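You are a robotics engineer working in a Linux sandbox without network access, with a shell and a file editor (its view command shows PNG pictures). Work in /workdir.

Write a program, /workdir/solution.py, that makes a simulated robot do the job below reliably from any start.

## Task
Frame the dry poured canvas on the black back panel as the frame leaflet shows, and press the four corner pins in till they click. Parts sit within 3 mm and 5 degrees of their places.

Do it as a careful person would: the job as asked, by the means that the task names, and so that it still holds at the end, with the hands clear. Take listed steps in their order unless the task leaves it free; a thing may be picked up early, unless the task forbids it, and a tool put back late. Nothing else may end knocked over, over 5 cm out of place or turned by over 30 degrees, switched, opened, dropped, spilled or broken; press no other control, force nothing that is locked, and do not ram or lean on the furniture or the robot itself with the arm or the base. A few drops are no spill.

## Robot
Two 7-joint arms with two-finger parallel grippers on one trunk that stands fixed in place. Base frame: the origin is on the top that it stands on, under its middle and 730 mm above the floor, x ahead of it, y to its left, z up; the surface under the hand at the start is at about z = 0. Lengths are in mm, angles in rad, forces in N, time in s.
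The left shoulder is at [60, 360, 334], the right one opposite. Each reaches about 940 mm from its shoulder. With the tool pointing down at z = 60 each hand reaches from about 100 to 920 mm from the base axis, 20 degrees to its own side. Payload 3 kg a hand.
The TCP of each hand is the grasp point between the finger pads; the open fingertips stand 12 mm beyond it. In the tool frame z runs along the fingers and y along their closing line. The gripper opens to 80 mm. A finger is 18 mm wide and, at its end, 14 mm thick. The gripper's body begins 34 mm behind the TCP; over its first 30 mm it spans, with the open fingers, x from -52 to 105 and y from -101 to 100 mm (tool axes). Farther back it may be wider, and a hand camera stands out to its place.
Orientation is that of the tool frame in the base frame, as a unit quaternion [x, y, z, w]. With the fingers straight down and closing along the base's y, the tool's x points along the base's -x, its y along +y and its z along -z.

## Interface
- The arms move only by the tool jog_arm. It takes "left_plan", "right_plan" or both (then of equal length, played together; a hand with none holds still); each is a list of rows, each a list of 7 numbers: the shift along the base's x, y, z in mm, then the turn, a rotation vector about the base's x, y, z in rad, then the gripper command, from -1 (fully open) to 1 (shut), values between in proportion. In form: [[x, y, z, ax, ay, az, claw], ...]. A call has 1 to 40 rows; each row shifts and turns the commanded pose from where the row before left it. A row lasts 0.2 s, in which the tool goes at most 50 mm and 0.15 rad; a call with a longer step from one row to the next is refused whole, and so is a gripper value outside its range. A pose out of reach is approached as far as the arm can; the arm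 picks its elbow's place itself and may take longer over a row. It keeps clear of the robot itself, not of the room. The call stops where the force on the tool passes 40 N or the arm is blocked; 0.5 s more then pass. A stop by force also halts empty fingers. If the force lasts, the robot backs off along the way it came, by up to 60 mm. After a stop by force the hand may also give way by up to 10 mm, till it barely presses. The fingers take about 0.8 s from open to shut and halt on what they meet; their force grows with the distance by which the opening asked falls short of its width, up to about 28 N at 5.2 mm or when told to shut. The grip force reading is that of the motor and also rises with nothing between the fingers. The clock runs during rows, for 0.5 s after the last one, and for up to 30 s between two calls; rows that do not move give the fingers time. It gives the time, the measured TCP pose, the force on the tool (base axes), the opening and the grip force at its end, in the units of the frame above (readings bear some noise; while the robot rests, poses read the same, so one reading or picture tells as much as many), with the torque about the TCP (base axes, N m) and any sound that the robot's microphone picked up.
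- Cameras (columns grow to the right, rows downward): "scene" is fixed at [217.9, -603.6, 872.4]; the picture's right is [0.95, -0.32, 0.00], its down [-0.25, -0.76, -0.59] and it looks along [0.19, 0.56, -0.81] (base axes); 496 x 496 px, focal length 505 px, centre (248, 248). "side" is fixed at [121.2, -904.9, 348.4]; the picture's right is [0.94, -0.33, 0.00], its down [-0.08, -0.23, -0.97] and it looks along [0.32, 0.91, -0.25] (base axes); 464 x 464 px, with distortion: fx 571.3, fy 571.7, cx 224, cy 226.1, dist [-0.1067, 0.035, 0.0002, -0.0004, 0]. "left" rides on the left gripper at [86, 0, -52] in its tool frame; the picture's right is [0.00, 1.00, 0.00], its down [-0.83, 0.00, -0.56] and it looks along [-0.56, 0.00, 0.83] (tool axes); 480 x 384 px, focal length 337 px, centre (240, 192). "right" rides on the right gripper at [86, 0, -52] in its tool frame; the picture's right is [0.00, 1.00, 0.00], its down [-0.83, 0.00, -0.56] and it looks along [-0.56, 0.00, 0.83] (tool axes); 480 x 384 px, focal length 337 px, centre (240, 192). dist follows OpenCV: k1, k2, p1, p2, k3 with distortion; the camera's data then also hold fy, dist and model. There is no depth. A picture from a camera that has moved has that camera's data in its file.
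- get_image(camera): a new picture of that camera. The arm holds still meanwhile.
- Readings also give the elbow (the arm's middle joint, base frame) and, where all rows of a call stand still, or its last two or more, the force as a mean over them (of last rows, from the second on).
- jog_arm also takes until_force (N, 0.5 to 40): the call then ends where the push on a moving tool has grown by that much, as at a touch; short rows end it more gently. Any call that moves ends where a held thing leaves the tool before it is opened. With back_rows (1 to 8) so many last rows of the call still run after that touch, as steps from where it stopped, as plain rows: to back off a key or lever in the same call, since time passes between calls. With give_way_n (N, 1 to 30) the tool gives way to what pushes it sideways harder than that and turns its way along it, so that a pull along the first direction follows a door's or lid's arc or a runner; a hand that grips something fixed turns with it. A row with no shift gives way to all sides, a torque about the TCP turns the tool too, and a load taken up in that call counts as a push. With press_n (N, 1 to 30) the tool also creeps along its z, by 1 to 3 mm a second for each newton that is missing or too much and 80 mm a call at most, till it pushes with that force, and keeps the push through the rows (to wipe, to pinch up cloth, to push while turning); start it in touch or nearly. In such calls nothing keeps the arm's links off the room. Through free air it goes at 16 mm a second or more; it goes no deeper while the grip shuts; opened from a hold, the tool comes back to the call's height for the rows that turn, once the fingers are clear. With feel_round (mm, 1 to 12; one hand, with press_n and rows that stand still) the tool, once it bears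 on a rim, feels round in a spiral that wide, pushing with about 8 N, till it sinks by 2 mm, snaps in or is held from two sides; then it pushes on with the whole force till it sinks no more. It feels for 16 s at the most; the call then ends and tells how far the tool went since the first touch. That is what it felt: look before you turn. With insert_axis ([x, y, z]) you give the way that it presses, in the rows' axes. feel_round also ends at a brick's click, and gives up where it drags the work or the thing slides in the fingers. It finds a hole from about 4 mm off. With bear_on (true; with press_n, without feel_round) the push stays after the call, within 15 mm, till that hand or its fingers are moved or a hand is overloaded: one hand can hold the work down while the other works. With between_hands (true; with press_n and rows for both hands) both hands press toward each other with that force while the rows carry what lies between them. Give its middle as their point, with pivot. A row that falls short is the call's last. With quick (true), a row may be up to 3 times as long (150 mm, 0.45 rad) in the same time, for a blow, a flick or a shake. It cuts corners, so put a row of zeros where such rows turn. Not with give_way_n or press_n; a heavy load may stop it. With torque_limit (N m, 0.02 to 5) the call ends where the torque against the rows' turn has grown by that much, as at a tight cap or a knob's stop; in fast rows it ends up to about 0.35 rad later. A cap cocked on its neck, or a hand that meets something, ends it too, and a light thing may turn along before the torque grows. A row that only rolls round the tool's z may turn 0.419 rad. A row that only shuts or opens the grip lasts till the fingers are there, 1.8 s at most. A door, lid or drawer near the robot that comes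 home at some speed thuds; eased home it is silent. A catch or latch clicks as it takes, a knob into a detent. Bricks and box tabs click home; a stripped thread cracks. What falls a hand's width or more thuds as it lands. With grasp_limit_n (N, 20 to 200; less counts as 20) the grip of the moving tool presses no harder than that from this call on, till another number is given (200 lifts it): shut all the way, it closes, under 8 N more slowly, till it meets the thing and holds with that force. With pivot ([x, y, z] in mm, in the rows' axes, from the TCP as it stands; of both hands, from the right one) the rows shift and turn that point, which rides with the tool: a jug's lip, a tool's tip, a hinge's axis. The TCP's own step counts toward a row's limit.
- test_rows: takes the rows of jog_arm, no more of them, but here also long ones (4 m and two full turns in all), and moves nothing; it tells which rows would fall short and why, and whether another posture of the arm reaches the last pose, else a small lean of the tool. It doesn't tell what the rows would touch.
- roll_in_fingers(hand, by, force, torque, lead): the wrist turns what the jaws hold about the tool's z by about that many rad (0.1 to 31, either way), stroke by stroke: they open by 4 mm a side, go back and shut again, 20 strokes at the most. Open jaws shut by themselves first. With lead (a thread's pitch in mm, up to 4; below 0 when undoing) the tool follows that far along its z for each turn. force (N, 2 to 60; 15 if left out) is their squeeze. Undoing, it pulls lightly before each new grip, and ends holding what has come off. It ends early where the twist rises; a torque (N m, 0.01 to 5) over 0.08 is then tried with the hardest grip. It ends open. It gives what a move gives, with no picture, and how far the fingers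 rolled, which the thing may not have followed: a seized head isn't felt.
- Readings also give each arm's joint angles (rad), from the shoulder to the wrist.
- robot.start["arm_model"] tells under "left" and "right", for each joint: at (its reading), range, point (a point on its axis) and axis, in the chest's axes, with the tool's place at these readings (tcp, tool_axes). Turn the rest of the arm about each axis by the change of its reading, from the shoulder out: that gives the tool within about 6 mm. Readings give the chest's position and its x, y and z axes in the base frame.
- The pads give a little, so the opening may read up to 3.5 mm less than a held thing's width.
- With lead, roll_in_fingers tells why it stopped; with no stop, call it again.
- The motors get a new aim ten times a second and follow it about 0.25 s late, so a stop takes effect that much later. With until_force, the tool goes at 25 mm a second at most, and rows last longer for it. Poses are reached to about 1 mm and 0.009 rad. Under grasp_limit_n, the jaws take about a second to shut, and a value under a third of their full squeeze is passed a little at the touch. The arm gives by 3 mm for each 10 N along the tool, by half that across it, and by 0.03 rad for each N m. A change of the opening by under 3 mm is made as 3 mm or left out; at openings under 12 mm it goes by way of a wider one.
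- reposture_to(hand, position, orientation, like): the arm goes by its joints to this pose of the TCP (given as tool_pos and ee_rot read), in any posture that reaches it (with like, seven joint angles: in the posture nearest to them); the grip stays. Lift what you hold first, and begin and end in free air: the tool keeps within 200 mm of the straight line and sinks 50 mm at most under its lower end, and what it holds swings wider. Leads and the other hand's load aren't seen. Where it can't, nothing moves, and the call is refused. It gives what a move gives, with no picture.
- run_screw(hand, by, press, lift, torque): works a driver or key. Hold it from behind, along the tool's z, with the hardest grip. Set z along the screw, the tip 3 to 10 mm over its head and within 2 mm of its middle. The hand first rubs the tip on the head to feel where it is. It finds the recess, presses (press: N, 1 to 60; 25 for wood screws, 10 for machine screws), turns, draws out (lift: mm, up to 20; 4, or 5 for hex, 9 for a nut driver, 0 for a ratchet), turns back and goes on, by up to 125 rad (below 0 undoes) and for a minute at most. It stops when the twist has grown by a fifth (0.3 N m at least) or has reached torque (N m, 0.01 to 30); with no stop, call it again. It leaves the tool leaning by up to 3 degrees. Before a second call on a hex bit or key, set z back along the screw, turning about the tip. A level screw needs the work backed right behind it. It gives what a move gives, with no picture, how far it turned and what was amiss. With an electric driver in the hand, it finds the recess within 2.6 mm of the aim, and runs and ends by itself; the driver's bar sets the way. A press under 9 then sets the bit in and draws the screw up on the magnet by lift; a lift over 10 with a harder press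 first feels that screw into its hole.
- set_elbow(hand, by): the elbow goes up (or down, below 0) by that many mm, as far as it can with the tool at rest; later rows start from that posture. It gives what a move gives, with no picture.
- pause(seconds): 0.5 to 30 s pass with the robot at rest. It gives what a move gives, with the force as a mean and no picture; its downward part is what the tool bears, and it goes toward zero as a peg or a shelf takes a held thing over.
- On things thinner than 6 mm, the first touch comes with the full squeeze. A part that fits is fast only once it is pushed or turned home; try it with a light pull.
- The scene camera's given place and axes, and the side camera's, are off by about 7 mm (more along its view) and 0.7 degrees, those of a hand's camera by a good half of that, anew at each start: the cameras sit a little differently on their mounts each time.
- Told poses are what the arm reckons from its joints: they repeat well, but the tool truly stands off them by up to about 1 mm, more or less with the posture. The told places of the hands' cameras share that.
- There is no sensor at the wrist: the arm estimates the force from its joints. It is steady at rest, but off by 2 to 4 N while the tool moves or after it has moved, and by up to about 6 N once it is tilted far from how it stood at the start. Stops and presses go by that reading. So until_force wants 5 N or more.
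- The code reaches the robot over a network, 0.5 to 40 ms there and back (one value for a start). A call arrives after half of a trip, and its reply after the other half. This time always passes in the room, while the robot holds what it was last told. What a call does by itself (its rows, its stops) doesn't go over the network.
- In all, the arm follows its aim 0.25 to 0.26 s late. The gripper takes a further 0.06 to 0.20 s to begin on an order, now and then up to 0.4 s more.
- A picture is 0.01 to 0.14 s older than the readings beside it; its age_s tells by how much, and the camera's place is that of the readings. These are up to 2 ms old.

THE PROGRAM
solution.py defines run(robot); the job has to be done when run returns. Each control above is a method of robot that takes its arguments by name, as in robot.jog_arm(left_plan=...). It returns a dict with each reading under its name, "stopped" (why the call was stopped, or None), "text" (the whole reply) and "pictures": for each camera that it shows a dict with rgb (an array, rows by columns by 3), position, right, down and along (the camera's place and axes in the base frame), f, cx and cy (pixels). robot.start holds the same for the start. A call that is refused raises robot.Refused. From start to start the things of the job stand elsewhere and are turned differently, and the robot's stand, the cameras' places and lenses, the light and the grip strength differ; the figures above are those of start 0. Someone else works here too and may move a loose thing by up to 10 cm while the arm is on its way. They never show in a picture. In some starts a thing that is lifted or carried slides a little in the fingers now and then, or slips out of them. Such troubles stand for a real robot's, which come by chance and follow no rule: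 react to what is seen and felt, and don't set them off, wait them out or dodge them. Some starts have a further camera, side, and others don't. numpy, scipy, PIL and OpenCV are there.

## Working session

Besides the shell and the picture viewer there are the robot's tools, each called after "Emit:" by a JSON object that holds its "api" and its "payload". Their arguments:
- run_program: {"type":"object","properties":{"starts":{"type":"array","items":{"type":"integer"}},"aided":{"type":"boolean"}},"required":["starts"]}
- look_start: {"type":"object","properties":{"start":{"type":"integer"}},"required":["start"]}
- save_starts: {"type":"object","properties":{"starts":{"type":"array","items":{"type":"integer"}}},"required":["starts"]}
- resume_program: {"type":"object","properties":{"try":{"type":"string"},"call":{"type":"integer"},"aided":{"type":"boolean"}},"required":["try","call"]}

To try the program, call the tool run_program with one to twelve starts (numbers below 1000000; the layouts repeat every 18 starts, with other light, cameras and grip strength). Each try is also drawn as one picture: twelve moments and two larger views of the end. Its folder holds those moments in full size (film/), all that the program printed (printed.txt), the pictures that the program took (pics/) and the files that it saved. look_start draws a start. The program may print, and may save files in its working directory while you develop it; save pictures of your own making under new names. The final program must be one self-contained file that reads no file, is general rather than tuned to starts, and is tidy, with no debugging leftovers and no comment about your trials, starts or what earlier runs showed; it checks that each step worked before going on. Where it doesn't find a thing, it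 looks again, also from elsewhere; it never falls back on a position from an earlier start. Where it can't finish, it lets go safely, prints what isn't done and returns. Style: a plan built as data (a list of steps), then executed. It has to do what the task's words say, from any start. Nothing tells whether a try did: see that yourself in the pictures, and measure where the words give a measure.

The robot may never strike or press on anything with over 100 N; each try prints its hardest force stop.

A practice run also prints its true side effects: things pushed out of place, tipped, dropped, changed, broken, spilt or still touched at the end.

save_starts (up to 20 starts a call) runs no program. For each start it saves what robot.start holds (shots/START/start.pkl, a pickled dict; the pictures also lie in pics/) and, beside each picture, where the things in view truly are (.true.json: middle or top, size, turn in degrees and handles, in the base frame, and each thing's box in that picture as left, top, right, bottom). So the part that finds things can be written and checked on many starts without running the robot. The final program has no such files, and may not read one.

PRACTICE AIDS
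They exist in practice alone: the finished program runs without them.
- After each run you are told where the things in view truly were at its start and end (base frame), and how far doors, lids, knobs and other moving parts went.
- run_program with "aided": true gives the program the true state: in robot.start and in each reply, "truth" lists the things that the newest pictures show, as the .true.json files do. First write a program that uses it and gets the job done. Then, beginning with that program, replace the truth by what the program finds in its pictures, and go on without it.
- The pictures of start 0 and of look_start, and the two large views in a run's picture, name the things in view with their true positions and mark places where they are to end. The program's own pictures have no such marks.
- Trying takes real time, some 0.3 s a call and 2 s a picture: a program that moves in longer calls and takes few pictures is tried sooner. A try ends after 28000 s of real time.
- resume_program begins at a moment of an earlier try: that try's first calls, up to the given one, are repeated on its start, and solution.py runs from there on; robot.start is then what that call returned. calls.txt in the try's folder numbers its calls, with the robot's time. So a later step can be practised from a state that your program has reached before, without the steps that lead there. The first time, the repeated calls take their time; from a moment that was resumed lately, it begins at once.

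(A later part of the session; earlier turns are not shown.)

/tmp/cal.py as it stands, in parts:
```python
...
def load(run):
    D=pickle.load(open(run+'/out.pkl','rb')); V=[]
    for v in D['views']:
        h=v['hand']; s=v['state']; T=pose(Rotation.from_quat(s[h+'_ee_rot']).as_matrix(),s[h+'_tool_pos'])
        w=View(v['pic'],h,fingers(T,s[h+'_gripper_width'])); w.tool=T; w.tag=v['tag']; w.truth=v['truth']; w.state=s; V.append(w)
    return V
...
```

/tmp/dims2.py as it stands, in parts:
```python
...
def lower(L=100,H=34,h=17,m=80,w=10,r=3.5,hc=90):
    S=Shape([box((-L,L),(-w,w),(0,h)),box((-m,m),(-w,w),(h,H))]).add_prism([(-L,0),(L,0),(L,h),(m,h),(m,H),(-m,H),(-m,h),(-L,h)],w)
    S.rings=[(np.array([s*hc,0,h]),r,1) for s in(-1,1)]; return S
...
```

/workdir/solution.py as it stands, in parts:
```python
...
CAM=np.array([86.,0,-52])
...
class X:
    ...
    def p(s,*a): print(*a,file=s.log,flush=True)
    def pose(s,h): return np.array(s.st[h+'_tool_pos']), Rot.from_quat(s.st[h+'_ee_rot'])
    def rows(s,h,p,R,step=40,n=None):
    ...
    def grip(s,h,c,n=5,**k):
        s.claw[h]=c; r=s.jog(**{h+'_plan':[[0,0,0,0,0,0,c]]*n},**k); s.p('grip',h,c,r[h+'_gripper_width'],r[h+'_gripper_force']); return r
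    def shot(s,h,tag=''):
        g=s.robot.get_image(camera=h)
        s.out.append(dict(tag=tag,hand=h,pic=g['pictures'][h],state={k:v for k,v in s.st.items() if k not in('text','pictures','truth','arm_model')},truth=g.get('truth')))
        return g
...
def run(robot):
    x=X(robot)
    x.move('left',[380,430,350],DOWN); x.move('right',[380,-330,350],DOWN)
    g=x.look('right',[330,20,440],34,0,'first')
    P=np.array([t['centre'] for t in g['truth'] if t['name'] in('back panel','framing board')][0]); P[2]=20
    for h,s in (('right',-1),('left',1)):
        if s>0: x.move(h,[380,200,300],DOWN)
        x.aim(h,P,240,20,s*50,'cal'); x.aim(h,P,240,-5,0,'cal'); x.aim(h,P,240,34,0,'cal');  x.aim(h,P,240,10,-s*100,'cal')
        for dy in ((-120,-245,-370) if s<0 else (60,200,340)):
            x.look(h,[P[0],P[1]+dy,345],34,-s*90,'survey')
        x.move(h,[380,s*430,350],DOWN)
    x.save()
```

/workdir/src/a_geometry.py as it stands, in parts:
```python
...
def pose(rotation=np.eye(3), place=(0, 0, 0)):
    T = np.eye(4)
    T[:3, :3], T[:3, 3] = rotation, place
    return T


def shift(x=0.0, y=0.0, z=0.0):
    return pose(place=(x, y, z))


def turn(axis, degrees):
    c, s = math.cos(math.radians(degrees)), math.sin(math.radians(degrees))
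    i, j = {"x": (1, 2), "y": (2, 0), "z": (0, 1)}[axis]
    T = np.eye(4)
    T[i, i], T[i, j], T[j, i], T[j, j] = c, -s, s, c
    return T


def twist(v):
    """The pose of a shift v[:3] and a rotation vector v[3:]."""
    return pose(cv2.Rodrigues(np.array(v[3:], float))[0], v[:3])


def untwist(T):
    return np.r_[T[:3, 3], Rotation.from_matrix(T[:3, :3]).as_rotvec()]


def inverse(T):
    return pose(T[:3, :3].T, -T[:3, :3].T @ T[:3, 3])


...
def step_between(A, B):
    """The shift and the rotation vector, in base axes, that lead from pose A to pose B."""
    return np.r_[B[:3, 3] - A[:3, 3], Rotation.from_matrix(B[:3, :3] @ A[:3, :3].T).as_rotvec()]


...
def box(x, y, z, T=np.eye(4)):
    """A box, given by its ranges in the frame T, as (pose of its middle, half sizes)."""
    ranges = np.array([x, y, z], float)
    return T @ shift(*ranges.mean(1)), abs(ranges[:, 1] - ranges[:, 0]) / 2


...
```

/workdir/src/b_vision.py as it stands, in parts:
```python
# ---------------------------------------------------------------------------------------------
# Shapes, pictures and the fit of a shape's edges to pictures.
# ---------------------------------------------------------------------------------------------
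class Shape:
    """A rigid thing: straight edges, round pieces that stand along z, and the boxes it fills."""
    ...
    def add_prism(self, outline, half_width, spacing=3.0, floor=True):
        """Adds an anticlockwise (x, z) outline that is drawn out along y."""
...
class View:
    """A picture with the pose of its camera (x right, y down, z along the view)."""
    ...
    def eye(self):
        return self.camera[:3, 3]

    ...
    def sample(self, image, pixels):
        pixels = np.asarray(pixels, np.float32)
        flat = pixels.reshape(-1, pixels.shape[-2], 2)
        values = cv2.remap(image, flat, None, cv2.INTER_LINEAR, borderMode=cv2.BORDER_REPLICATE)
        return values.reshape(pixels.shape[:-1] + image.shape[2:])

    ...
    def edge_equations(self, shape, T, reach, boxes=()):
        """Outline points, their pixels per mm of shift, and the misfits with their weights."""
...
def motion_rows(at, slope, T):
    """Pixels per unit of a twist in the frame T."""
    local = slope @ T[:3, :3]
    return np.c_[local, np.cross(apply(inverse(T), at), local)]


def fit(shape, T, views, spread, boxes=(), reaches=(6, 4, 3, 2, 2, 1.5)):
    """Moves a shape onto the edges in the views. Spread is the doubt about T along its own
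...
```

```bash
cd /workdir && mkdir -p exp && cat > exp/head.py <<'E'

import pickle, time
np.set_printoptions(precision=2,suppress=True,linewidth=200)
DOWN=turn('y',180); CAM=np.array([86.,0,-52])
def tool(p,yaw=0,pitch=0,roll=0): return shift(*p)@turn('z',yaw)@turn('y',pitch)@turn('x',roll)@DOWN
def fingers(T,w): return [box((-13,13),(s*(w/2-4),s*(w/2+30)),(-40,14),T) for s in (-1,1)]
def panel_shape(half=100,r=3.8,rt=2.7,zt=7,h=10,hole=3.5,th=8,pi=(40,30),po=(90,40),hc=90):
    S=Shape([box((-half,half),(-half,half),(-th,0))]).add_prism([(-half,-th),(half,-th),(half,0),(-half,0)],half,4)
    for a in(-1,1):
        for b in (-1,1):
            for x,y in (pi,po,po[::-1]): S.lathes.append((np.array([a*x,b*y,0.]),[(0,0),(r,0),(r,zt),(rt,h),(0,h)]))
            S.rings.append((np.array([a*hc,b*hc,0.]),hole,1))
    return S
def STOPS(P): return [box((-41,41),(100.5,110),(-8,-1.3),P@turn('z',a)) for a in (0,90,180,270)]
def calibrate(V,S,P,zfree=False):
    M={h:np.eye(4) for h in('left','right')}
    for reach in (14,10,7,5,3,2,2,1.5):
        H=np.diag(np.r_[[1/16]*3,[1/0.01**2]*3,[1/16]*3,[1/0.01**2]*3,1e-4,1e-4,1e-4 if zfree else 1e6,1e12,1e12,1]*0.01); g=np.zeros(18); res=[]
        for v in V:
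            v.camera=v.told@M[v.hand]
            at,sl,mf,w=v.edge_equations(S,P,reach,STOPS(P))
            J=np.zeros((len(at),18)); k=0 if v.hand=='left' else 6
            J[:,k:k+6]=-motion_rows(at,sl,v.camera); J[:,12:]=motion_rows(at,sl,P)
            H+=J.T*w@J; g+=J.T@(w*mf); res.append(np.sqrt((w*mf**2).sum()/w.sum()))
        d=np.linalg.solve(H,g); M['left']=M['left']@twist(d[:6]); M['right']=M['right']@twist(d[6:12]); P=P@twist(d[12:])
    return M,P,res
def spacer_shape(L=74,h=16,H=25,m=49,c=3,w=10,wm=10):
    return Shape([box((-L,L),(-w,w),(0,h)),box((-m,m),(-wm,wm),(h,H-c))]).add_prism([(-L,0),(L,0),(L,h),(m,h),(m,H-c),(m-c,H),(-m+c,H),(-m,H-c),(-m,h),(-L,h)],w)
def lower_shape(L=100,H=34,h=17,m=79.5,w=10,r=3.5,hc=90):
    S=Shape([box((-L,L),(-w,w),(0,h)),box((-m,m),(-w,w),(h,H))]).add_prism([(-L,0),(L,0),(L,h),(m,h),(m,H),(-m,H),(-m,h),(-L,h)],w)
    S.rings=[(np.array([s*hc,0,h]),r,1) for s in(-1,1)]; return S
def upper_shape(L=100,H=34,h=17,m=79.5,w=10,r=3.5,hc=90):
    S=Shape([box((-L,L),(-w,w),(h,H)),box((-m,m),(-w,w),(0,h))]).add_prism([(-m,0),(m,0),(m,h),(L,h),(L,H),(-L,H),(-L,h),(-m,h)],w)
    S.rings=[(np.array([s*hc,0,H]),r,1) for s in(-1,1)]; return S
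def pin_shape(rh=7.5,lh=9,rs=3,rt=1.5,lt=3,L=49,ch=0.5):
    S=Shape([]); S.lathes.append((np.zeros(3),[(0,-L),(rt,-L),(rs,-L+lt),(rs,-lh),(rh,-lh),(rh,-ch),(rh-ch,0),(0,0)])); return S
def deg(T): return untwist(T)*[1,1,1,57.3,57.3,57.3]
class X:
    def __init__(s,robot):
        s.robot=robot; s.st=dict(robot.start); s.out=[]; s.log=open('log.txt','w'); s.M={'left':np.eye(4),'right':np.eye(4)}
        s.claw={h:(-1 if s.st[h+'_gripper_force']<5 and s.st[h+'_gripper_width']>78 else 1 if s.st[h+'_gripper_force']>5 else 1-s.st[h+'_gripper_width']/40) for h in('left','right')}; s.n=0
    def p(s,*a): print(f'[{s.n}]',*a,file=s.log,flush=True)
    def T(s,h): return pose(Rotation.from_quat(s.st[h+'_ee_rot']).as_matrix(),s.st[h+'_tool_pos'])
    def F(s,h): return np.array(s.st[h+'_contact_force'])
    def rows(s,h,Ts,step=40,n=None):
        A=s.T(h); rows=[]
        for B in Ts:
            d=step_between(A,B); k=n or int(max(np.linalg.norm(d[:3])/step,np.linalg.norm(d[3:])/0.13))+1
            rows+=[[*map(float,d/k),s.claw[h]]]*k; A=B
        return rows
    def jog(s,**k):
        s.n+=1; r=s.robot.jog_arm(**k); s.st.update(r); return r
    def say(s,h,tag,goal=None):
        r=s.st; s.p(tag,h,'pos',np.array(r[h+'_tool_pos']),'err',None if goal is None else step_between(goal,s.T(h))*[1,1,1,57.3,57.3,57.3],'F',s.F(h),'Tq',r[h+'_torque'],'w',r[h+'_gripper_width'],r[h+'_gripper_force'],r.get('stopped'),[l for l in r['text'].split('\n') if 'sound' in l.lower() or 'click' in l or 'thud' in l])
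    def move(s,h,*Ts,step=40,tag=None,**k):
        r=s.jog(**{h+'_plan':s.rows(h,Ts,step)},**k)
        if tag or r['stopped'] or np.linalg.norm(s.T(h)[:3,3]-Ts[-1][:3,3])>2: s.say(h,tag,Ts[-1])
        return r
    def still(s,h,n=3,tag='still',**k):
        r=s.jog(**{h+'_plan':[[0,0,0,0,0,0,s.claw[h]]]*n},**k); s.say(h,tag); return r
    def grip(s,h,w,n=3,**k):
        s.claw[h]=1-w/40; return s.still(h,n,'grip %g'%w,**k)
    def shot(s,h,tag=''):
        s.n+=1; g=s.robot.get_image(camera=h); s.truth=g.get('truth')
        s.out.append(dict(tag=tag,hand=h,pic=g['pictures'][h],state={k:v for k,v in s.st.items() if k not in('text','pictures','truth','arm_model')},truth=g.get('truth')))
        v=View(g['pictures'][h],h,fingers(s.T(h),s.st[h+'_gripper_width'])); v.camera=v.told@s.M[h]; return v
    def look(s,h,campos,pitch,yaw=0,tag=''):
        s.move(h,tool(campos,yaw,pitch)@shift(*-CAM)); return s.shot(h,tag)
    def aim(s,h,target,dist,pitch,yaw,tag=''):
        return s.look(h,np.array(target)-dist*tool((0,0,0),yaw,pitch)[:3,:3]@[-0.562,0,0.827],pitch,yaw,tag)
    def save(s): pickle.dump(dict(views=s.out,start=s.robot.start),open('out.pkl','wb'))
    def park(s,h): s.move(h,shift(z=max(0,200-s.T(h)[2,3]))@s.T(h),tool((380,430 if h=='left' else -430,300)))
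    def tell(s,*names):
        for t in s.truth or []:
            if any(n in t['name'] for n in names): s.p('   truth',t['name'],t['centre'],t['yaw'],t.get('tilt'))
    def calibrate(x):
        x.park('left'); x.move('right',tool([380,-330,350]))
        x.look('right',[330,20,440],34,0,'first')
        P=np.array([t['centre'] for t in x.truth if t['name'] in('back panel','framing board')][0]); P[2]=20; V=[]
        for h,s in (('right',-1),('left',1)):
            if s>0: x.move(h,tool([380,200,300]))
            V+=[x.aim(h,P,240,20,s*50,'cal'),x.aim(h,P,240,-5,0,'cal'),x.aim(h,P,240,34,0,'cal'),x.aim(h,P,240,10,-s*100,'cal')]
            x.park(h)
        x.M,x.P,res=calibrate(V,panel_shape(),shift(*P))
        x.p('panel',deg(x.P),np.array(res)); pickle.dump((x.M,x.P),open('/tmp/cal.pkl','wb')); x.p(repr({k:untwist(m).round(6).tolist() for k,m in x.M.items()}),untwist(x.P).round(6).tolist())
E
cat > mk.sh <<'E'
#!/bin/bash
cat src/a_geometry.py src/b_vision.py exp/head.py "$1" > solution.py
E
chmod +x mk.sh
cat > exp/e1.py <<'E'
def run(robot):
    x=X(robot); x.calibrate(); P=x.P; h='right'; S=spacer_shape()
    for src,dst,off in (((-60,-280),40,0),((-115,-280),-40,0)):
        T=P@shift(*src,-8)@turn('z',90)
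        V=[x.aim(h,T[:3,3],200,20,90,'spacer'),x.aim(h,T[:3,3],200,10,40,'spacer')]
        T,sh=fit(S,T,V,(3,3,.3,.1,.1,3)); x.p('spacer',deg(inverse(P)@T),sh)
        G=T@shift(0,0,24)@DOWN
        x.claw[h]=1-40/40
        x.move(h,shift(z=40)@G,tag='above'); x.move(h,G,step=15,tag='at'); x.grip(h,0,5)
        held=inverse(x.T(h))@T
        x.move(h,shift(z=70)@x.T(h),step=20,tag='lifted')
        v=x.shot(h,'held'); T2,sh=fit(S,x.T(h)@held,[v],(2,1,1,2,1,1)); x.p('held',deg(held),deg(inverse(x.T(h))@T2),sh); held=inverse(x.T(h))@T2
        D=P@shift(dst,0,0)@turn('z',90)
        goal=D@inverse(held)
        x.move(h,shift(z=60)@goal,shift(z=16)@goal,tag='over'); x.move(h,shift(z=14)@goal,tag='over2'); x.move(h,shift(z=14)@goal,tag='over3'); x.still(h)
        v=x.shot(h,'over'); T2,sh=fit(S,x.T(h)@held,[v],(2,1,1,2,1,1)); x.p('seen',deg(inverse(D)@T2),sh)
        x.move(h,shift(z=-2)@goal,step=2,until_force=8,tag='down'); x.still(h); x.still(h)
        v=x.shot(h,'down'); x.tell('spacer')
        x.grip(h,40); x.move(h,shift(z=80)@x.T(h))
    x.aim(h,P[:3,3],240,20,60,'done'); x.tell('spacer')
    x.save()
E
./mk.sh exp/e1.py
```

```text
(no output)
```

Emit:
{"api": "run_program", "payload": {"starts": [11], "aided": true}}

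```text
start 11: the program ran to its end; ended at 80 s after 65 calls; force stops 0; side effects: none; picture: runs/008_start11/film.png
truly, at the start (base frame, mm): canvas spacer middle [243.0, -282.0, 25.0], turned -90.0 degrees; canvas spacer middle [188.0, -282.0, 25.0], turned -90.0 degrees; dry poured canvas middle [363.0, -282.0, 51.0], turned -90.0 degrees; lower frame rail middle [303.0, 163.0, 29.0], turned 0.0 degrees; upper frame rail middle [303.0, 221.0, 29.0], turned 0.0 degrees; lower frame rail middle [303.0, 279.0, 29.0], turned 0.0 degrees; upper frame rail middle [303.0, 337.0, 29.0], turned 0.0 degrees; corner pin middle [446.0, 10.0, 16.0], turned 30.0 degrees; corner pin middle [140.0, -242.0, 5.0], turned 173.0 degrees; corner pin middle [231.0, -120.0, 17.0], turned 47.0 degrees; corner pin middle [378.0, -160.0, 40.0], turned -90.0 degrees; frame leaflet middle [592.0, -27.0, 133.0], turned -90.0 degrees; folded purple paint shirt middle [289.0, -507.0, 31.0], turned -89.0 degrees; folded teal paint shirt middle [288.0, -515.0, 10.0], turned -91.0 degrees
truly, at the end (base frame, mm): canvas spacer middle [243.0, -282.0, 25.0], turned -90.0 degrees; canvas spacer middle [188.0, -282.0, 25.0], turned -90.0 degrees; dry poured canvas middle [363.0, -282.0, 51.0], turned -90.0 degrees; lower frame rail middle [303.0, 163.0, 29.0], turned 0.0 degrees; upper frame rail middle [303.0, 221.0, 29.0], turned 0.0 degrees; lower frame rail middle [303.0, 279.0, 29.0], turned 0.0 degrees; upper frame rail middle [303.0, 337.0, 29.0], turned 0.0 degrees; corner pin middle [446.0, 10.0, 16.0], turned 30.0 degrees; corner pin middle [140.0, -242.0, 5.0], turned 173.0 degrees; corner pin middle [231.0, -120.0, 17.0], turned 47.0 degrees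; corner pin middle [378.0, -160.0, 40.0], turned -90.0 degrees; back panel middle [303.0, -2.0, 21.0], turned -90.0 degrees; framing board middle [303.0, -2.0, 28.0], turned -90.0 degrees; yellow paint shirt middle [319.0, 521.0, 36.0], its own corners (two of the hem, then the upper outer ends) [[323.0, 442.0, 5.0], [315.0, 514.0, 5.0], [417.0, 570.0, 5.0], [242.0, 466.0, 5.0]], the middle of its top edge [342.0, 605.0, 9.0], 20% lying open; frame leaflet middle [592.0, -27.0, 133.0], turned -90.0 degrees; laundry tray middle [328.0, 518.0, 25.0], turned 0.0 degrees
```

```bash
cd /workdir && cat runs/008_start11/log.txt | cut -c1-260; tail -5 runs/008_start11/calls.txt
```

```text
[23] panel [303.48  -2.42  20.07  -0.    -0.    -0.1 ] [0.46 0.36 0.45 0.62 0.52 0.3  0.35 0.57]
[23] {'left': [2.905297, -2.341014, 1.10938, 0.003038, 0.001149, 0.004136], 'right': [-2.805856, -0.641349, 2.021248, -0.005813, 0.004656, -0.000359]} [303.477158, -2.423226, 20.06647, -3e-06, -3e-06, -0.00178]
[24] None right pos [ 289.4 -321.1  184.2] err [ 46.42 -52.76  56.54   5.32  -5.31 -29.62] F [-0.9 -1.3  0.1] Tq [0.11, -0.1, -0.03] w 80.0 0.1 None []
[26] None right pos [ 289.3 -321.4  184.4] err [ 51.15 -35.03  56.07  -5.18  -0.46  20.  ] F [-0.9 -1.1  0. ] Tq [0.1, -0.11, -0.02] w 80.0 0.1 None []
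[27] spacer [ -59.87 -279.82   -8.5     0.     -0.     90.06] 0.7799043062200957
[28] above right pos [ 289.3 -321.4  184.4] err [ 46.19 -39.26 108.83 -14.3    0.01 -30.11] F [-0.9 -1.1  0. ] Tq [0.1, -0.1, -0.01] w 40.0 0.1 None []
[29] at right pos [ 289.3 -321.4  184.4] err [ 46.19 -39.26 148.83 -14.3    0.01 -30.11] F [-0.9 -1.1  0.1] Tq [0.09, -0.1, -0.02] w 40.0 0.1 None []
[30] grip 0 right pos [ 289.3 -321.4  184.4] err None F [-0.8 -1.   0. ] Tq [0.08, -0.09, -0.02] w 0.0 23.1 None []
[31] lifted right pos [ 288.6 -321.3  255.4] err [-0.7   0.1   1.    0.16 -0.04  0.  ] F [ 0.5 -1.3 -1. ] Tq [0.07, -0.04, -0.02] w 0.0 23.5 None []
[32] held [-50.56  70.52 161.3   43.3  160.13  -0.01] [-50.4   70.39 161.02  42.87 158.13  -0.06] 0.32057416267942584
[33] over right pos [390.9 -35.5 209.7] err [-0.11  0.26  0.26 -0.29 -0.07 -0.04] F [ 0.7 -2.2 -3.8] Tq [0.03, 0.03, 0.08] w 0.0 23.4 None []
[34] over2 right pos [390.9 -36.  207.3] err [-0.11 -0.24 -0.14 -0.18  0.    0.05] F [ 0.  -0.5 -1.4] Tq [-0.09, 0.01, 0.13] w 0.0 23.7 None []
[35] over3 right pos [390.9 -36.1 207.3] err [-0.11 -0.34 -0.14  0.4  -0.08 -0.02] F [ 0.7  0.8 -0.4] Tq [-0.14, 0.1, 0.05] w 0.0 23.5 None []
[36] still right pos [390.9 -36.  207.3] err None F [ 0.7  0.8 -0.3] Tq [-0.13, 0.1, 0.05] w 0.0 23.6 None []
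[37] seen [ 3.71 -0.13 14.3  -0.15 -0.2  -0.01] 0.07177033492822966
[38] down right pos [391.5 -35.8 191.2] err [ 0.49 -0.04 -0.24 -0.18  0.    0.05] F [-0.5  0.3  0.3] Tq [-0.04, -0.11, 0.18] w 0.0 23.5 None []
[39] still right pos [391.6 -35.9 191.3] err None F [-0.5  0.2  0.2] Tq [-0.04, -0.12, 0.18] w 0.0 22.9 None []
[40] still right pos [391.6 -35.9 191.3] err None F [-0.5  0.2  0.3] Tq [-0.03, -0.11, 0.18] w 0.0 23.6 None []
[41]    truth canvas spacer [243.0, -282.0, 25.0] -90.0 0
[41]    truth canvas spacer [188.0, -282.0, 25.0] -90.0 0
[42] grip 40 right pos [391.6 -35.9 191.2] err None F [-0.5  0.2  0.2] Tq [-0.05, -0.11, 0.18] w 40.0 0.1 None []
[44] None right pos [ 225.4 -224.9  154.9] err [37.42 43.34 27.24  0.69 -0.99 -5.17] F [ 0.8 -0.4 -0.2] Tq [0.03, 0.08, -0.07] w 40.0 0.0 None []
[46] None right pos [ 225.4 -225.1  154.5] err [42.25 61.17 26.17 -9.08  3.71 44.55] F [-0.4 -0.4  0.6] Tq [0.05, -0.01, -0.04] w 40.0 0.0 None []
[47] spacer [-115.07 -279.86   -8.73   -0.05    0.02   90.06] 0.6742424242424242
[48] above right pos [ 225.4 -225.1  154.5] err [ 37.5   56.96  79.17 -19.51   0.02  -5.33] F [-0.4 -0.3  0.5] Tq [0.04, -0.01, -0.05] w 40.0 0.0 None []
[49] at right pos [ 225.4 -225.1  154.5] err [ 37.5   56.96 119.17 -19.51   0.02  -5.33] F [-0.4 -0.3  0.5] Tq [0.05, 0.0, -0.04] w 40.0 0.1 None []
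[50] grip 0 right pos [ 225.4 -225.1  154.4] err None F [-0.5  0.1  0.2] Tq [-0.01, -0.02, -0.02] w 0.0 23.3 None []
[51] lifted right pos [ 225.5 -225.   224.5] err [0.1  0.1  0.1  0.17 0.01 0.08] F [-0.4 -0.2 -2. ] Tq [-0.02, 0.0, -0.03] w 0.0 23.2 None []
[52] held [  9.37  34.06 154.51   8.22 160.3    0.02] [  7.38  30.96 153.71   6.74 159.92   9.67] 0.31
[53] over right pos [315.2  52.  174. ] err [ 0.43 -0.14 -0.04 -0.35  0.36  0.19] F [ 0.7 -0.2 -0.3] Tq [0.02, 0.1, -0.04] w 0.0 23.6 None []
[54] over2 right pos [315.   51.5 172.6] err [ 0.23 -0.64  0.56  0.2  -0.26  0.1 ] F [-0.6 -0.8  0.6] Tq [0.07, -0.03, -0.05] w 0.0 23.1 None []
[55] over3 right pos [314.7  52.9 171.6] err [-0.07  0.76 -0.44  0.19  0.05 -0.04] F [ 2.1 -0.6  0.6] Tq [0.04, 0.18, -0.13] w 0.0 23.6 None []
[56] still right pos [314.7  52.9 171.5] err None F [ 1.6 -0.8  0.8] Tq [0.08, 0.14, -0.11] w 0.0 23.7 None []
[57] seen [ 1.12 -0.07 13.23  0.69 -0.21  0.06] 0.03
[58] down right pos [314.4  51.7 156.5] err [-0.37 -0.44  0.46 -0.3   0.22 -0.12] F [-0.1 -0.2 -0.5] Tq [0.07, -0.02, 0.09] w 0.0 23.5 None []
[59] still right pos [314.3  51.8 156.6] err None F [-0.2 -0.2 -0.4] Tq [0.07, -0.03, 0.1] w 0.0 23.7 None []
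[60] still right pos [314.3  51.8 156.6] err None F [-0.1 -0.2 -0.3] Tq [0.09, -0.02, 0.09] w 0.0 23.3 None []
[61]    truth canvas spacer [243.0, -282.0, 25.0] -90.0 0
[61]    truth canvas spacer [188.0, -282.0, 25.0] -90.0 0
[62] grip 40 right pos [314.3  51.8 156.6] err None F [-0.1 -0.2 -0.3] Tq [0.08, -0.02, 0.09] w 40.0 0.0 None []
[65]    truth canvas spacer [243.0, -282.0, 25.0] -90.0 0
[65]    truth canvas spacer [188.0, -282.0, 25.0] -90.0 0
61 76.1 s get_image
62 77.7 s jog_arm
63 78.8 s jog_arm
64 80.1 s jog_arm
65 80.1 s get_image
```

View /workdir/runs/008_start11/film.png

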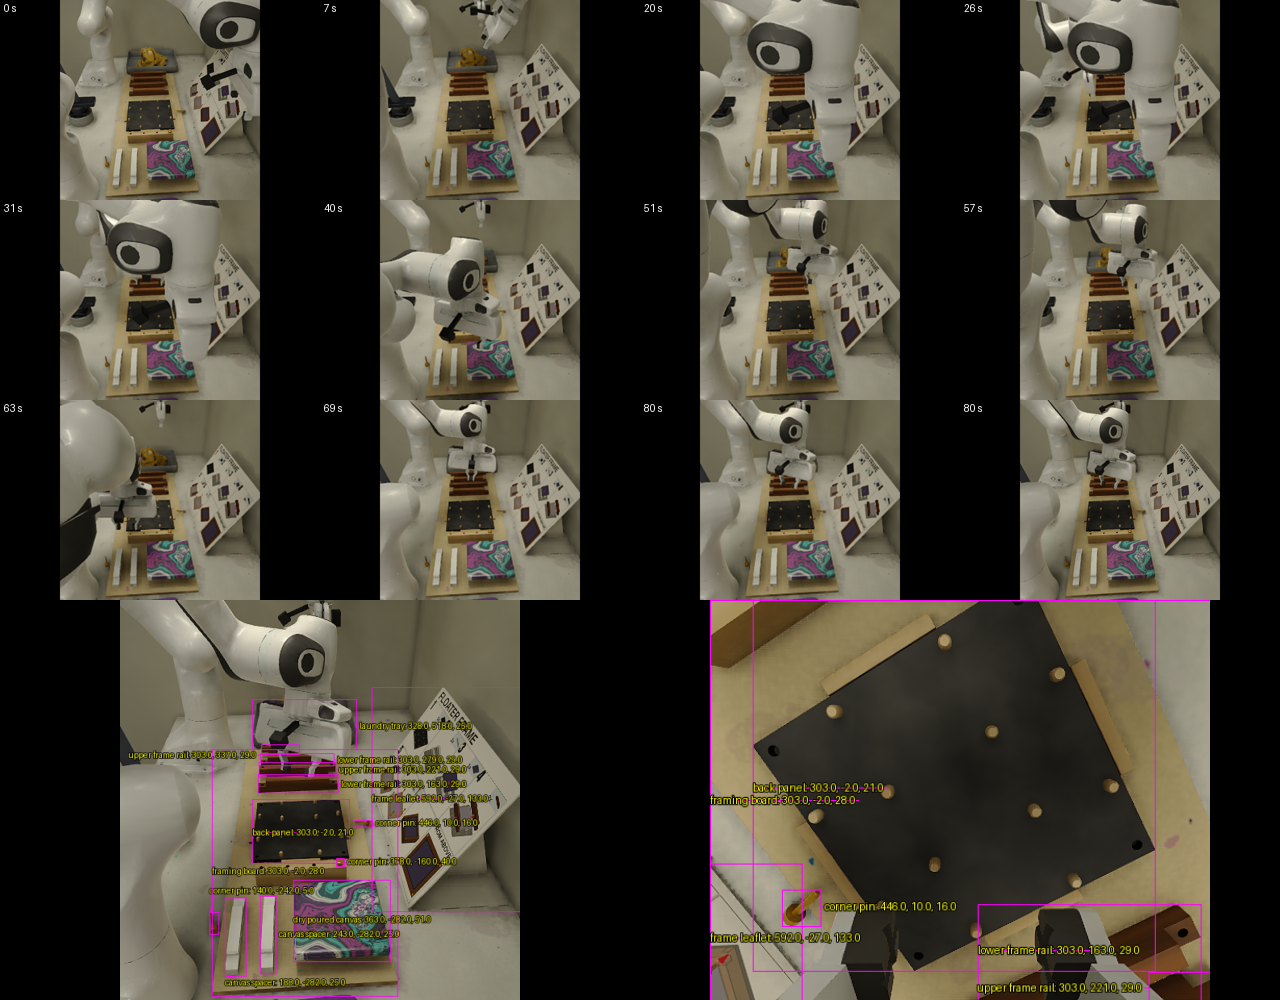

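```bash
cd /workdir && cat > exp/e2.py <<'E'
def run(robot):
    x=X(robot); x.park('left'); x.park('right'); R={}
    t0=time.time()
    for h in ('right','left'):
        if h=='left': x.move('left',tool((350,100,250)))
        for yaw in (-90,0,90,180,-180):
            if (h,yaw) in(('right',-180),('left',180)): continue
            x.p(h,yaw)
            for y in (-440,-360,-280,-200,-120):
                line=''
                for px in (130,170,210,250,300):
                    A=x.T(h); B=tool((px,y,200),yaw/2); C=tool((px,y,200),yaw); D=tool((px,y,25),yaw)
                    mid=(A[:3,3]+C[:3,3])/2; B=tool(mid,yaw/2)
                    rows=[[*map(float,step_between(a,b)),-1] for a,b in((A,B),(B,C),(C,D))]
                    r=robot.test_rows(**{h+'_plan':rows}); R[h,yaw,px,y]=r['text']
                    line+=' ok ' if 'every row' in r['text'] else ' -- '
                x.p(y,line)
    x.p(time.time()-t0, r.keys())
    pickle.dump(R,open('R.pkl','wb'))
    x.still('left')
    x.p(x.st['t'])
E
./mk.sh exp/e2.py
```

```text
(no output)
```

Emit:
{"api": "run_program", "payload": {"starts": [11], "aided": true}}

```text
start 11: the program ran to its end; ended at 11 s after 204 calls; force stops 0; side effects: none; picture: runs/009_start11/film.png
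truly, at the start (base frame, mm): canvas spacer middle [243.0, -282.0, 25.0], turned -90.0 degrees; canvas spacer middle [188.0, -282.0, 25.0], turned -90.0 degrees; dry poured canvas middle [363.0, -282.0, 51.0], turned -90.0 degrees; lower frame rail middle [303.0, 163.0, 29.0], turned 0.0 degrees; upper frame rail middle [303.0, 221.0, 29.0], turned 0.0 degrees; lower frame rail middle [303.0, 279.0, 29.0], turned 0.0 degrees; upper frame rail middle [303.0, 337.0, 29.0], turned 0.0 degrees; corner pin middle [446.0, 10.0, 16.0], turned 30.0 degrees; corner pin middle [140.0, -242.0, 5.0], turned 173.0 degrees; corner pin middle [231.0, -120.0, 17.0], turned 47.0 degrees; corner pin middle [378.0, -160.0, 40.0], turned -90.0 degrees; frame leaflet middle [592.0, -27.0, 133.0], turned -90.0 degrees; folded purple paint shirt middle [289.0, -507.0, 31.0], turned -89.0 degrees; folded teal paint shirt middle [288.0, -515.0, 10.0], turned -91.0 degrees
truly, at the end (base frame, mm): canvas spacer middle [243.0, -282.0, 25.0], turned -90.0 degrees; canvas spacer middle [188.0, -282.0, 25.0], turned -90.0 degrees; dry poured canvas middle [363.0, -282.0, 51.0], turned -90.0 degrees; lower frame rail middle [303.0, 163.0, 29.0], turned 0.0 degrees; upper frame rail middle [303.0, 221.0, 29.0], turned 0.0 degrees; lower frame rail middle [303.0, 279.0, 29.0], turned 0.0 degrees; upper frame rail middle [303.0, 337.0, 29.0], turned 0.0 degrees; corner pin middle [446.0, 10.0, 16.0], turned 30.0 degrees; corner pin middle [140.0, -242.0, 5.0], turned 173.0 degrees; corner pin middle [231.0, -120.0, 17.0], turned 47.0 degrees; corner pin middle [378.0, -160.0, 40.0], turned -90.0 degrees; back panel middle [303.0, -2.0, 21.0], turned -90.0 degrees; framing board middle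 [303.0, -2.0, 28.0], turned -90.0 degrees; folded purple paint shirt middle [289.0, -507.0, 31.0], turned -89.0 degrees; frame leaflet middle [592.0, -27.0, 133.0], turned -90.0 degrees; folded teal paint shirt middle [288.0, -515.0, 10.0], turned -91.0 degrees
```

```bash
cd /workdir && d=$(ls -d runs/*/ | tail -1); cat $d/log.txt | cut -c1-200; python3 -c "
import pickle
R=pickle.load(open('$d/R.pkl','rb'))
import random; random.seed(1)
K=[k for k in R if 'every' not in R[k]]
for k in random.sample(K,14): print(k,R[k])"
```

```text
[2] right -90
[2] -440  --  --  --  --  -- 
[2] -360  --  --  --  --  -- 
[2] -280  --  --  --  --  -- 
[2] -200  --  --  --  --  ok 
[2] -120  --  ok  ok  ok  ok 
[2] right 0
[2] -440  --  --  --  --  -- 
[2] -360  --  --  --  --  -- 
[2] -280  --  --  --  --  -- 
[2] -200  --  --  --  --  ok 
[2] -120  --  ok  ok  ok  ok 
[2] right 90
[2] -440  --  --  --  --  -- 
[2] -360  --  --  --  --  -- 
[2] -280  --  --  --  --  -- 
[2] -200  --  --  --  --  ok 
[2] -120  --  ok  ok  ok  ok 
[2] right 180
[2] -440  --  --  --  --  -- 
[2] -360  --  --  --  --  -- 
[2] -280  --  --  --  --  -- 
[2] -200  --  --  --  --  ok 
[2] -120  --  --  ok  ok  ok 
[3] left -90
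[3] -440  --  --  --  --  -- 
[3] -360  --  --  --  --  -- 
[3] -280  --  --  --  --  -- 
[3] -200  --  ok  ok  ok  ok 
[3] -120  ok  ok  ok  ok  ok 
[3] left 0
[3] -440  --  --  --  --  -- 
[3] -360  --  --  --  --  -- 
[3] -280  --  --  --  --  -- 
[3] -200  --  ok  ok  ok  ok 
[3] -120  ok  ok  ok  ok  ok 
[3] left 90
[3] -440  --  --  --  --  -- 
[3] -360  --  --  --  --  -- 
[3] -280  --  --  --  --  -- 
[3] -200  --  --  --  --  -- 
[3] -120  --  --  --  --  ok 
[3] left -180
[3] -440  --  --  --  --  -- 
[3] -360  --  --  --  --  -- 
[3] -280  --  --  ok  --  -- 
[3] -200  --  ok  ok  ok  ok 
[3] -120  ok  ok  ok  ok  ok 
[3] 43.04512333869934 dict_keys(['stopped', 'text', 'every row is in reach', 'truth', 'pictures'])
[4] still left pos [350.2  99.7 250.4] err None F [ 0.3  1.3 -1.9] Tq [-0.29, 0.29, 0.02] w 80.0 0.0 None []
[4] 11.0
('right', 0, 300, -280) right hand would fall short: row 3 (row 3: the arm would meet the robot's body; short by 157.0 mm and 0.0 rad; another posture of the arm reaches the last pose)
('left', -180, 250, -360) left hand would fall short: row 2, 3 (row 2: the arm would meet the other arm; short by 105.0 mm and 0.698 rad; another posture of the arm reaches the last pose)
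('right', -90, 170, -200) right hand would fall short: row 2, 3 (row 2: the arm would meet the robot's body; short by 163.0 mm and 0.803 rad; another posture of the arm reaches the last pose)
('right', 180, 130, -360) right hand would fall short: row 1, 2, 3 (row 1: the arm would meet the robot's body; short by 24.0 mm and 0.279 rad; no clear posture reaches the last pose from here)
('right', 0, 130, -280) right hand would fall short: row 1, 2, 3 (row 1: the arm would meet the robot's body; short by 36.0 mm and 0.0 rad; no clear posture reaches the last pose from here)
('left', 90, 250, -280) left hand would fall short: row 2, 3 (row 2: the arm would meet the other arm; short by 63.0 mm and 0.262 rad; another posture of the arm reaches the last pose)
('left', 90, 210, -440) left hand would fall short: row 2, 3 (row 2: the arm would meet the other arm; short by 188.0 mm and 0.524 rad; no clear posture reaches the last pose from here)
('left', 90, 210, -360) left hand would fall short: row 2, 3 (row 2: the arm would meet the other arm; short by 136.0 mm and 0.436 rad; no clear posture reaches the last pose from here)
('left', 0, 130, -440) left hand would fall short: row 2, 3 (row 2: the arm would meet the other arm; short by 197.0 mm and 0.0 rad; no clear posture reaches the last pose from here)
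('right', 90, 250, -280) right hand would fall short: row 2, 3 (row 2: the arm would meet the robot's body; short by 68.0 mm and 0.471 rad; another posture of the arm reaches the last pose)
('right', 0, 300, -440) right hand would fall short: row 3 (row 3: joint 2, 4 at its end (1 is at the shoulder); short by 132.0 mm and 0.0 rad; another posture of the arm reaches the last pose)
('left', 90, 170, -280) left hand would fall short: row 2, 3 (row 2: the arm would meet the other arm; short by 106.0 mm and 0.384 rad; no clear posture reaches the last pose from here)
('right', -90, 210, -360) right hand would fall short: row 2, 3 (row 2: joint 2, 4 at its end (1 is at the shoulder); short by 86.0 mm and 0.646 rad; no clear posture reaches the last pose from here)
('left', 0, 210, -440) left hand would fall short: row 2, 3 (row 2: the arm would meet the other arm; short by 185.0 mm and 0.0 rad; no clear posture reaches the last pose from here)
```

```bash
cd /workdir && python3 -c "
import pickle,numpy as np
np.set_printoptions(precision=2,suppress=True,linewidth=200)
D=pickle.load(open('runs/008_start11/out.pkl','rb'))
for v in D['views']:
    h=v['hand'];s=v['state'];print(v['tag'],h,s[h+'_tool_pos'],s[h+'_joint angles'],s[h+'_elbow'])
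R=pickle.load(open('runs/009_start11/R.pkl','rb'))
import re
for yaw in (0,90):
  for y in (-440,-360,-280,-200):
    for x in (170,250,300):
        print(yaw,x,y,R['right',yaw,x,y][28:])
"; python3 -c "import mujoco" ; pip list 2>/dev/null | head -40
```

```text
first right [372.5, 20.4, 348.6] [0.293, 0.099, 0.449, 1.904, 0.342, 1.604, 0.681] [150.0, -295.2, 641.1]
cal right [306.2, -6.5, 175.1] [0.365, -0.082, 0.541, 2.627, 0.703, 0.627, 1.192] [87.0, -304.0, 654.9]
cal right [240.7, -0.7, 161.0] [0.415, -0.155, 0.738, 2.744, 0.054, 0.478, 1.094] [48.1, -305.0, 656.1]
cal right [344.9, -2.1, 168.3] [0.283, 0.251, 0.482, 2.224, 0.316, 1.155, 0.586] [192.9, -282.0, 621.9]
cal right [306.8, -24.7, 172.6] [0.356, -0.065, 0.618, 2.576, -0.124, 0.749, -0.686] [86.8, -298.9, 653.9]
cal left [306.0, 1.5, 174.0] [0.389, -0.068, 0.525, 2.62, 0.689, 0.613, 1.215] [89.9, 303.0, 653.9]
cal left [240.9, -2.0, 162.5] [0.442, -0.148, 0.71, 2.733, 0.033, 0.487, 1.119] [50.9, 304.9, 656.2]
cal left [344.3, -2.3, 168.2] [0.304, 0.257, 0.466, 2.215, 0.323, 1.155, 0.585] [194.2, 279.0, 621.2]
cal left [307.0, 20.6, 172.4] [0.374, -0.051, 0.604, 2.564, -0.141, 0.756, -0.663] [91.1, 296.9, 653.2]
spacer right [289.4, -321.1, 184.2] [1.169, -1.192, -1.065, 3.033, -1.089, 1.484, 0.038] [18.0, -645.0, 488.0]
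spacer right [289.3, -321.4, 184.4] [1.169, -1.19, -1.063, 3.032, -1.086, 1.485, 0.038] [17.9, -645.0, 488.9]
held right [288.6, -321.3, 255.4] [1.185, -1.29, -0.834, 2.941, -0.869, 1.662, -0.005] [8.1, -650.1, 475.1]
over right [390.9, -36.0, 207.3] [2.573, -0.363, -1.717, 2.286, -0.522, 1.134, 0.155] [207.9, -357.9, 625.1]
down right [391.6, -35.9, 191.3] [2.646, -0.393, -1.794, 2.286, -0.56, 1.121, 0.183] [219.9, -355.1, 619.1]
spacer right [225.4, -224.9, 154.9] [1.696, -0.986, -1.103, 3.037, -1.026, 1.374, 0.103] [163.1, -592.0, 538.9]
spacer right [225.4, -225.1, 154.5] [1.698, -0.983, -1.105, 3.035, -1.025, 1.374, 0.103] [163.9, -591.2, 540.1]
held right [225.5, -225.0, 224.5] [1.658, -1.14, -0.866, 2.969, -0.815, 1.592, 0.051] [145.1, -618.0, 515.1]
over right [314.7, 52.9, 171.5] [1.801, 0.33, -0.789, 2.157, 0.185, 1.117, -0.597] [81.2, -194.2, 614.1]
down right [314.3, 51.8, 156.6] [1.784, 0.363, -0.768, 2.161, 0.204, 1.094, -0.609] [81.1, -183.9, 608.2]
done right [305.4, 1.5, 174.3] [1.857, 0.162, -0.878, 2.337, 0.113, 1.052, -0.154] [91.9, -243.1, 637.0]
0 170 -440  row 1, 2, 3 (row 1: the arm would meet the robot's body; short by 4.0 mm and 0.0 rad; no clear posture reaches the last pose from here; it does with the tool turned by [0.367, 0.367, 0.0] rad about the base axes)
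0 250 -440  row 2, 3 (row 2: joint 4 at its end (1 is at the shoulder); short by 43.0 mm and 0.0 rad; another posture of the arm reaches the last pose)
0 300 -440  row 3 (row 3: joint 2, 4 at its end (1 is at the shoulder); short by 132.0 mm and 0.0 rad; another posture of the arm reaches the last pose)
0 170 -360  row 1, 2, 3 (row 1: the arm would meet the robot's body; short by 13.0 mm and 0.0 rad; no clear posture reaches the last pose from here)
0 250 -360  row 2, 3 (row 2: the arm would meet the robot's body; short by 61.0 mm and 0.0 rad; no clear posture reaches the last pose from here; it does with the tool turned by [0.0, 0.262, 0.0] rad about the base axes)
0 300 -360  row 2, 3 (row 2: the arm would meet the robot's body; short by 17.0 mm and 0.0 rad; another posture of the arm reaches the last pose)
0 170 -280  row 1, 2, 3 (row 1: the arm would meet the robot's body; short by 16.0 mm and 0.0 rad; no clear posture reaches the last pose from here)
0 250 -280  row 2, 3 (row 2: the arm would meet the robot's body; short by 71.0 mm and 0.0 rad; another posture of the arm reaches the last pose)
0 300 -280  row 3 (row 3: the arm would meet the robot's body; short by 157.0 mm and 0.0 rad; another posture of the arm reaches the last pose)
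0 170 -200  row 1, 2, 3 (row 1: the arm would meet the robot's body; short by 4.0 mm and 0.0 rad; another posture of the arm reaches the last pose)
0 250 -200  row 3 (row 3: joint 2, 4 at its end (1 is at the shoulder); short by 153.0 mm and 0.0 rad; another posture of the arm reaches the last pose)
0 300 -200 
90 170 -440  row 2, 3 (row 2: joint 2, 4 at its end (1 is at the shoulder); short by 108.0 mm and 0.733 rad; no clear posture reaches the last pose from here)
90 250 -440  row 2, 3 (row 2: the arm would meet the robot's body; short by 43.0 mm and 0.419 rad; another posture of the arm reaches the last pose)
90 300 -440  row 3 (row 3: joint 2, 4 at its end (1 is at the shoulder); short by 143.0 mm and 0.0 rad; another posture of the arm reaches the last pose)
90 170 -360  row 2, 3 (row 2: joint 2, 4 at its end (1 is at the shoulder); short by 122.0 mm and 0.803 rad; no clear posture reaches the last pose from here)
90 250 -360  row 2, 3 (row 2: the arm would meet the robot's body; short by 57.0 mm and 0.489 rad; no clear posture reaches the last pose from here; it does with the tool turned by [0.0, 0.262, 0.0] rad about the base axes)
90 300 -360  row 2, 3 (row 2: the arm would meet the robot's body; short by 17.0 mm and 0.192 rad; another posture of the arm reaches the last pose)
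90 170 -280  row 1, 2, 3 (row 1: the arm would meet the robot's body; short by 10.0 mm and 0.052 rad; no clear posture reaches the last pose from here)
90 250 -280  row 2, 3 (row 2: the arm would meet the robot's body; short by 68.0 mm and 0.471 rad; another posture of the arm reaches the last pose)
90 300 -280  row 3 (row 3: the arm would meet the robot's body; short by 164.0 mm and 0.0 rad; another posture of the arm reaches the last pose)
90 170 -200  row 1, 2, 3 (row 1: the arm would meet the robot's body; short by 17.0 mm and 0.087 rad; another posture of the arm reaches the last pose)
90 250 -200  row 3 (row 3: joint 2, 4 at its end (1 is at the shoulder); short by 154.0 mm and 0.0 rad; another posture of the arm reaches the last pose)
90 300 -200 
```

```bash
cd /workdir && python3 - <<'E'
s=open('exp/head.py').read()
s=s.replace("tool((380,430 if h=='left' else -430,300)))","tool((420,430,300) if h=='left' else (440,-600,300)))")
open('exp/head.py','w').write(s)
s=open('exp/e1.py').read()
s=s.replace("h='right'","h='left'; x.move('right',tool((440,-600,300),-70,-25)); x.shot('right','room'); x.move('right',tool((440,-600,300),-20,-45)); x.shot('right','room');x.park('right'); x.move(h,tool((350,100,250),-90))").replace("turn('z',90)","turn('z',-90)").replace("200,20,90,","200,20,-90,").replace("200,10,40,","200,10,-130,").replace("240,20,60","240,20,-60")
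open('exp/e1.py','w').write(s)
E
./mk.sh exp/e1.py
```

```text
(no output)
```

Emit:
{"api": "run_program", "payload": {"starts": [14], "aided": true}}

```text
start 14: the program ran to its end; ended at 98 s after 71 calls; force stops 0; side effects: none; picture: runs/010_start14/film.png
truly, at the start (base frame, mm): canvas spacer middle [293.0, -232.0, 25.0], turned -90.0 degrees; canvas spacer middle [238.0, -232.0, 25.0], turned -90.0 degrees; dry poured canvas middle [413.0, -232.0, 51.0], turned -90.0 degrees; lower frame rail middle [353.0, 213.0, 29.0], turned 0.0 degrees; upper frame rail middle [353.0, 271.0, 29.0], turned 0.0 degrees; lower frame rail middle [353.0, 329.0, 29.0], turned 0.0 degrees; upper frame rail middle [335.0, 393.0, 29.0], turned -170.0 degrees; corner pin middle [504.0, 83.0, 12.0], turned 0.0 degrees; corner pin middle [498.0, 35.0, 15.0], turned 53.0 degrees; frame leaflet middle [651.0, 20.0, 133.0], turned -90.0 degrees; framing board middle [353.0, 48.0, 28.0], turned -90.0 degrees; back panel middle [353.0, 48.0, 21.0], turned -90.0 degrees; yellow paint shirt middle [369.0, 571.0, 36.0], its own corners (two of the hem, then the upper outer ends) [[373.0, 492.0, 5.0], [365.0, 564.0, 5.0], [467.0, 620.0, 5.0], [292.0, 516.0, 5.0]], the middle of its top edge [392.0, 655.0, 9.0], 20% lying open; laundry tray middle [378.0, 568.0, 25.0], turned 0.0 degrees
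truly, at the end (base frame, mm): canvas spacer middle [392.0, 48.0, 34.0], turned -90.0 degrees; canvas spacer middle [293.0, -258.0, 25.0], turned -86.0 degrees; dry poured canvas middle [413.0, -232.0, 51.0], turned -90.0 degrees; lower frame rail middle [353.0, 213.0, 29.0], turned 0.0 degrees; upper frame rail middle [353.0, 271.0, 29.0], turned 0.0 degrees; lower frame rail middle [353.0, 329.0, 29.0], turned 0.0 degrees; upper frame rail middle [335.0, 393.0, 29.0], turned -170.0 degrees; corner pin middle [330.0, -76.0, 17.0], turned -51.0 degrees; corner pin middle [504.0, 83.0, 12.0], turned 0.0 degrees; corner pin middle [288.0, -78.0, 17.0], turned 10.0 degrees; corner pin middle [498.0, 36.0, 15.0], turned 53.0 degrees; back panel middle [353.0, 48.0, 21.0], turned -90.0 degrees; framing board middle [353.0, 48.0, 28.0], turned -90.0 degrees; frame leaflet middle [651.0, 20.0, 133.0], turned -90.0 degrees; folded purple paint shirt middle [339.0, -457.0, 31.0], turned -89.0 degrees; folded teal paint shirt middle [338.0, -465.0, 10.0], turned -91.0 degrees
```

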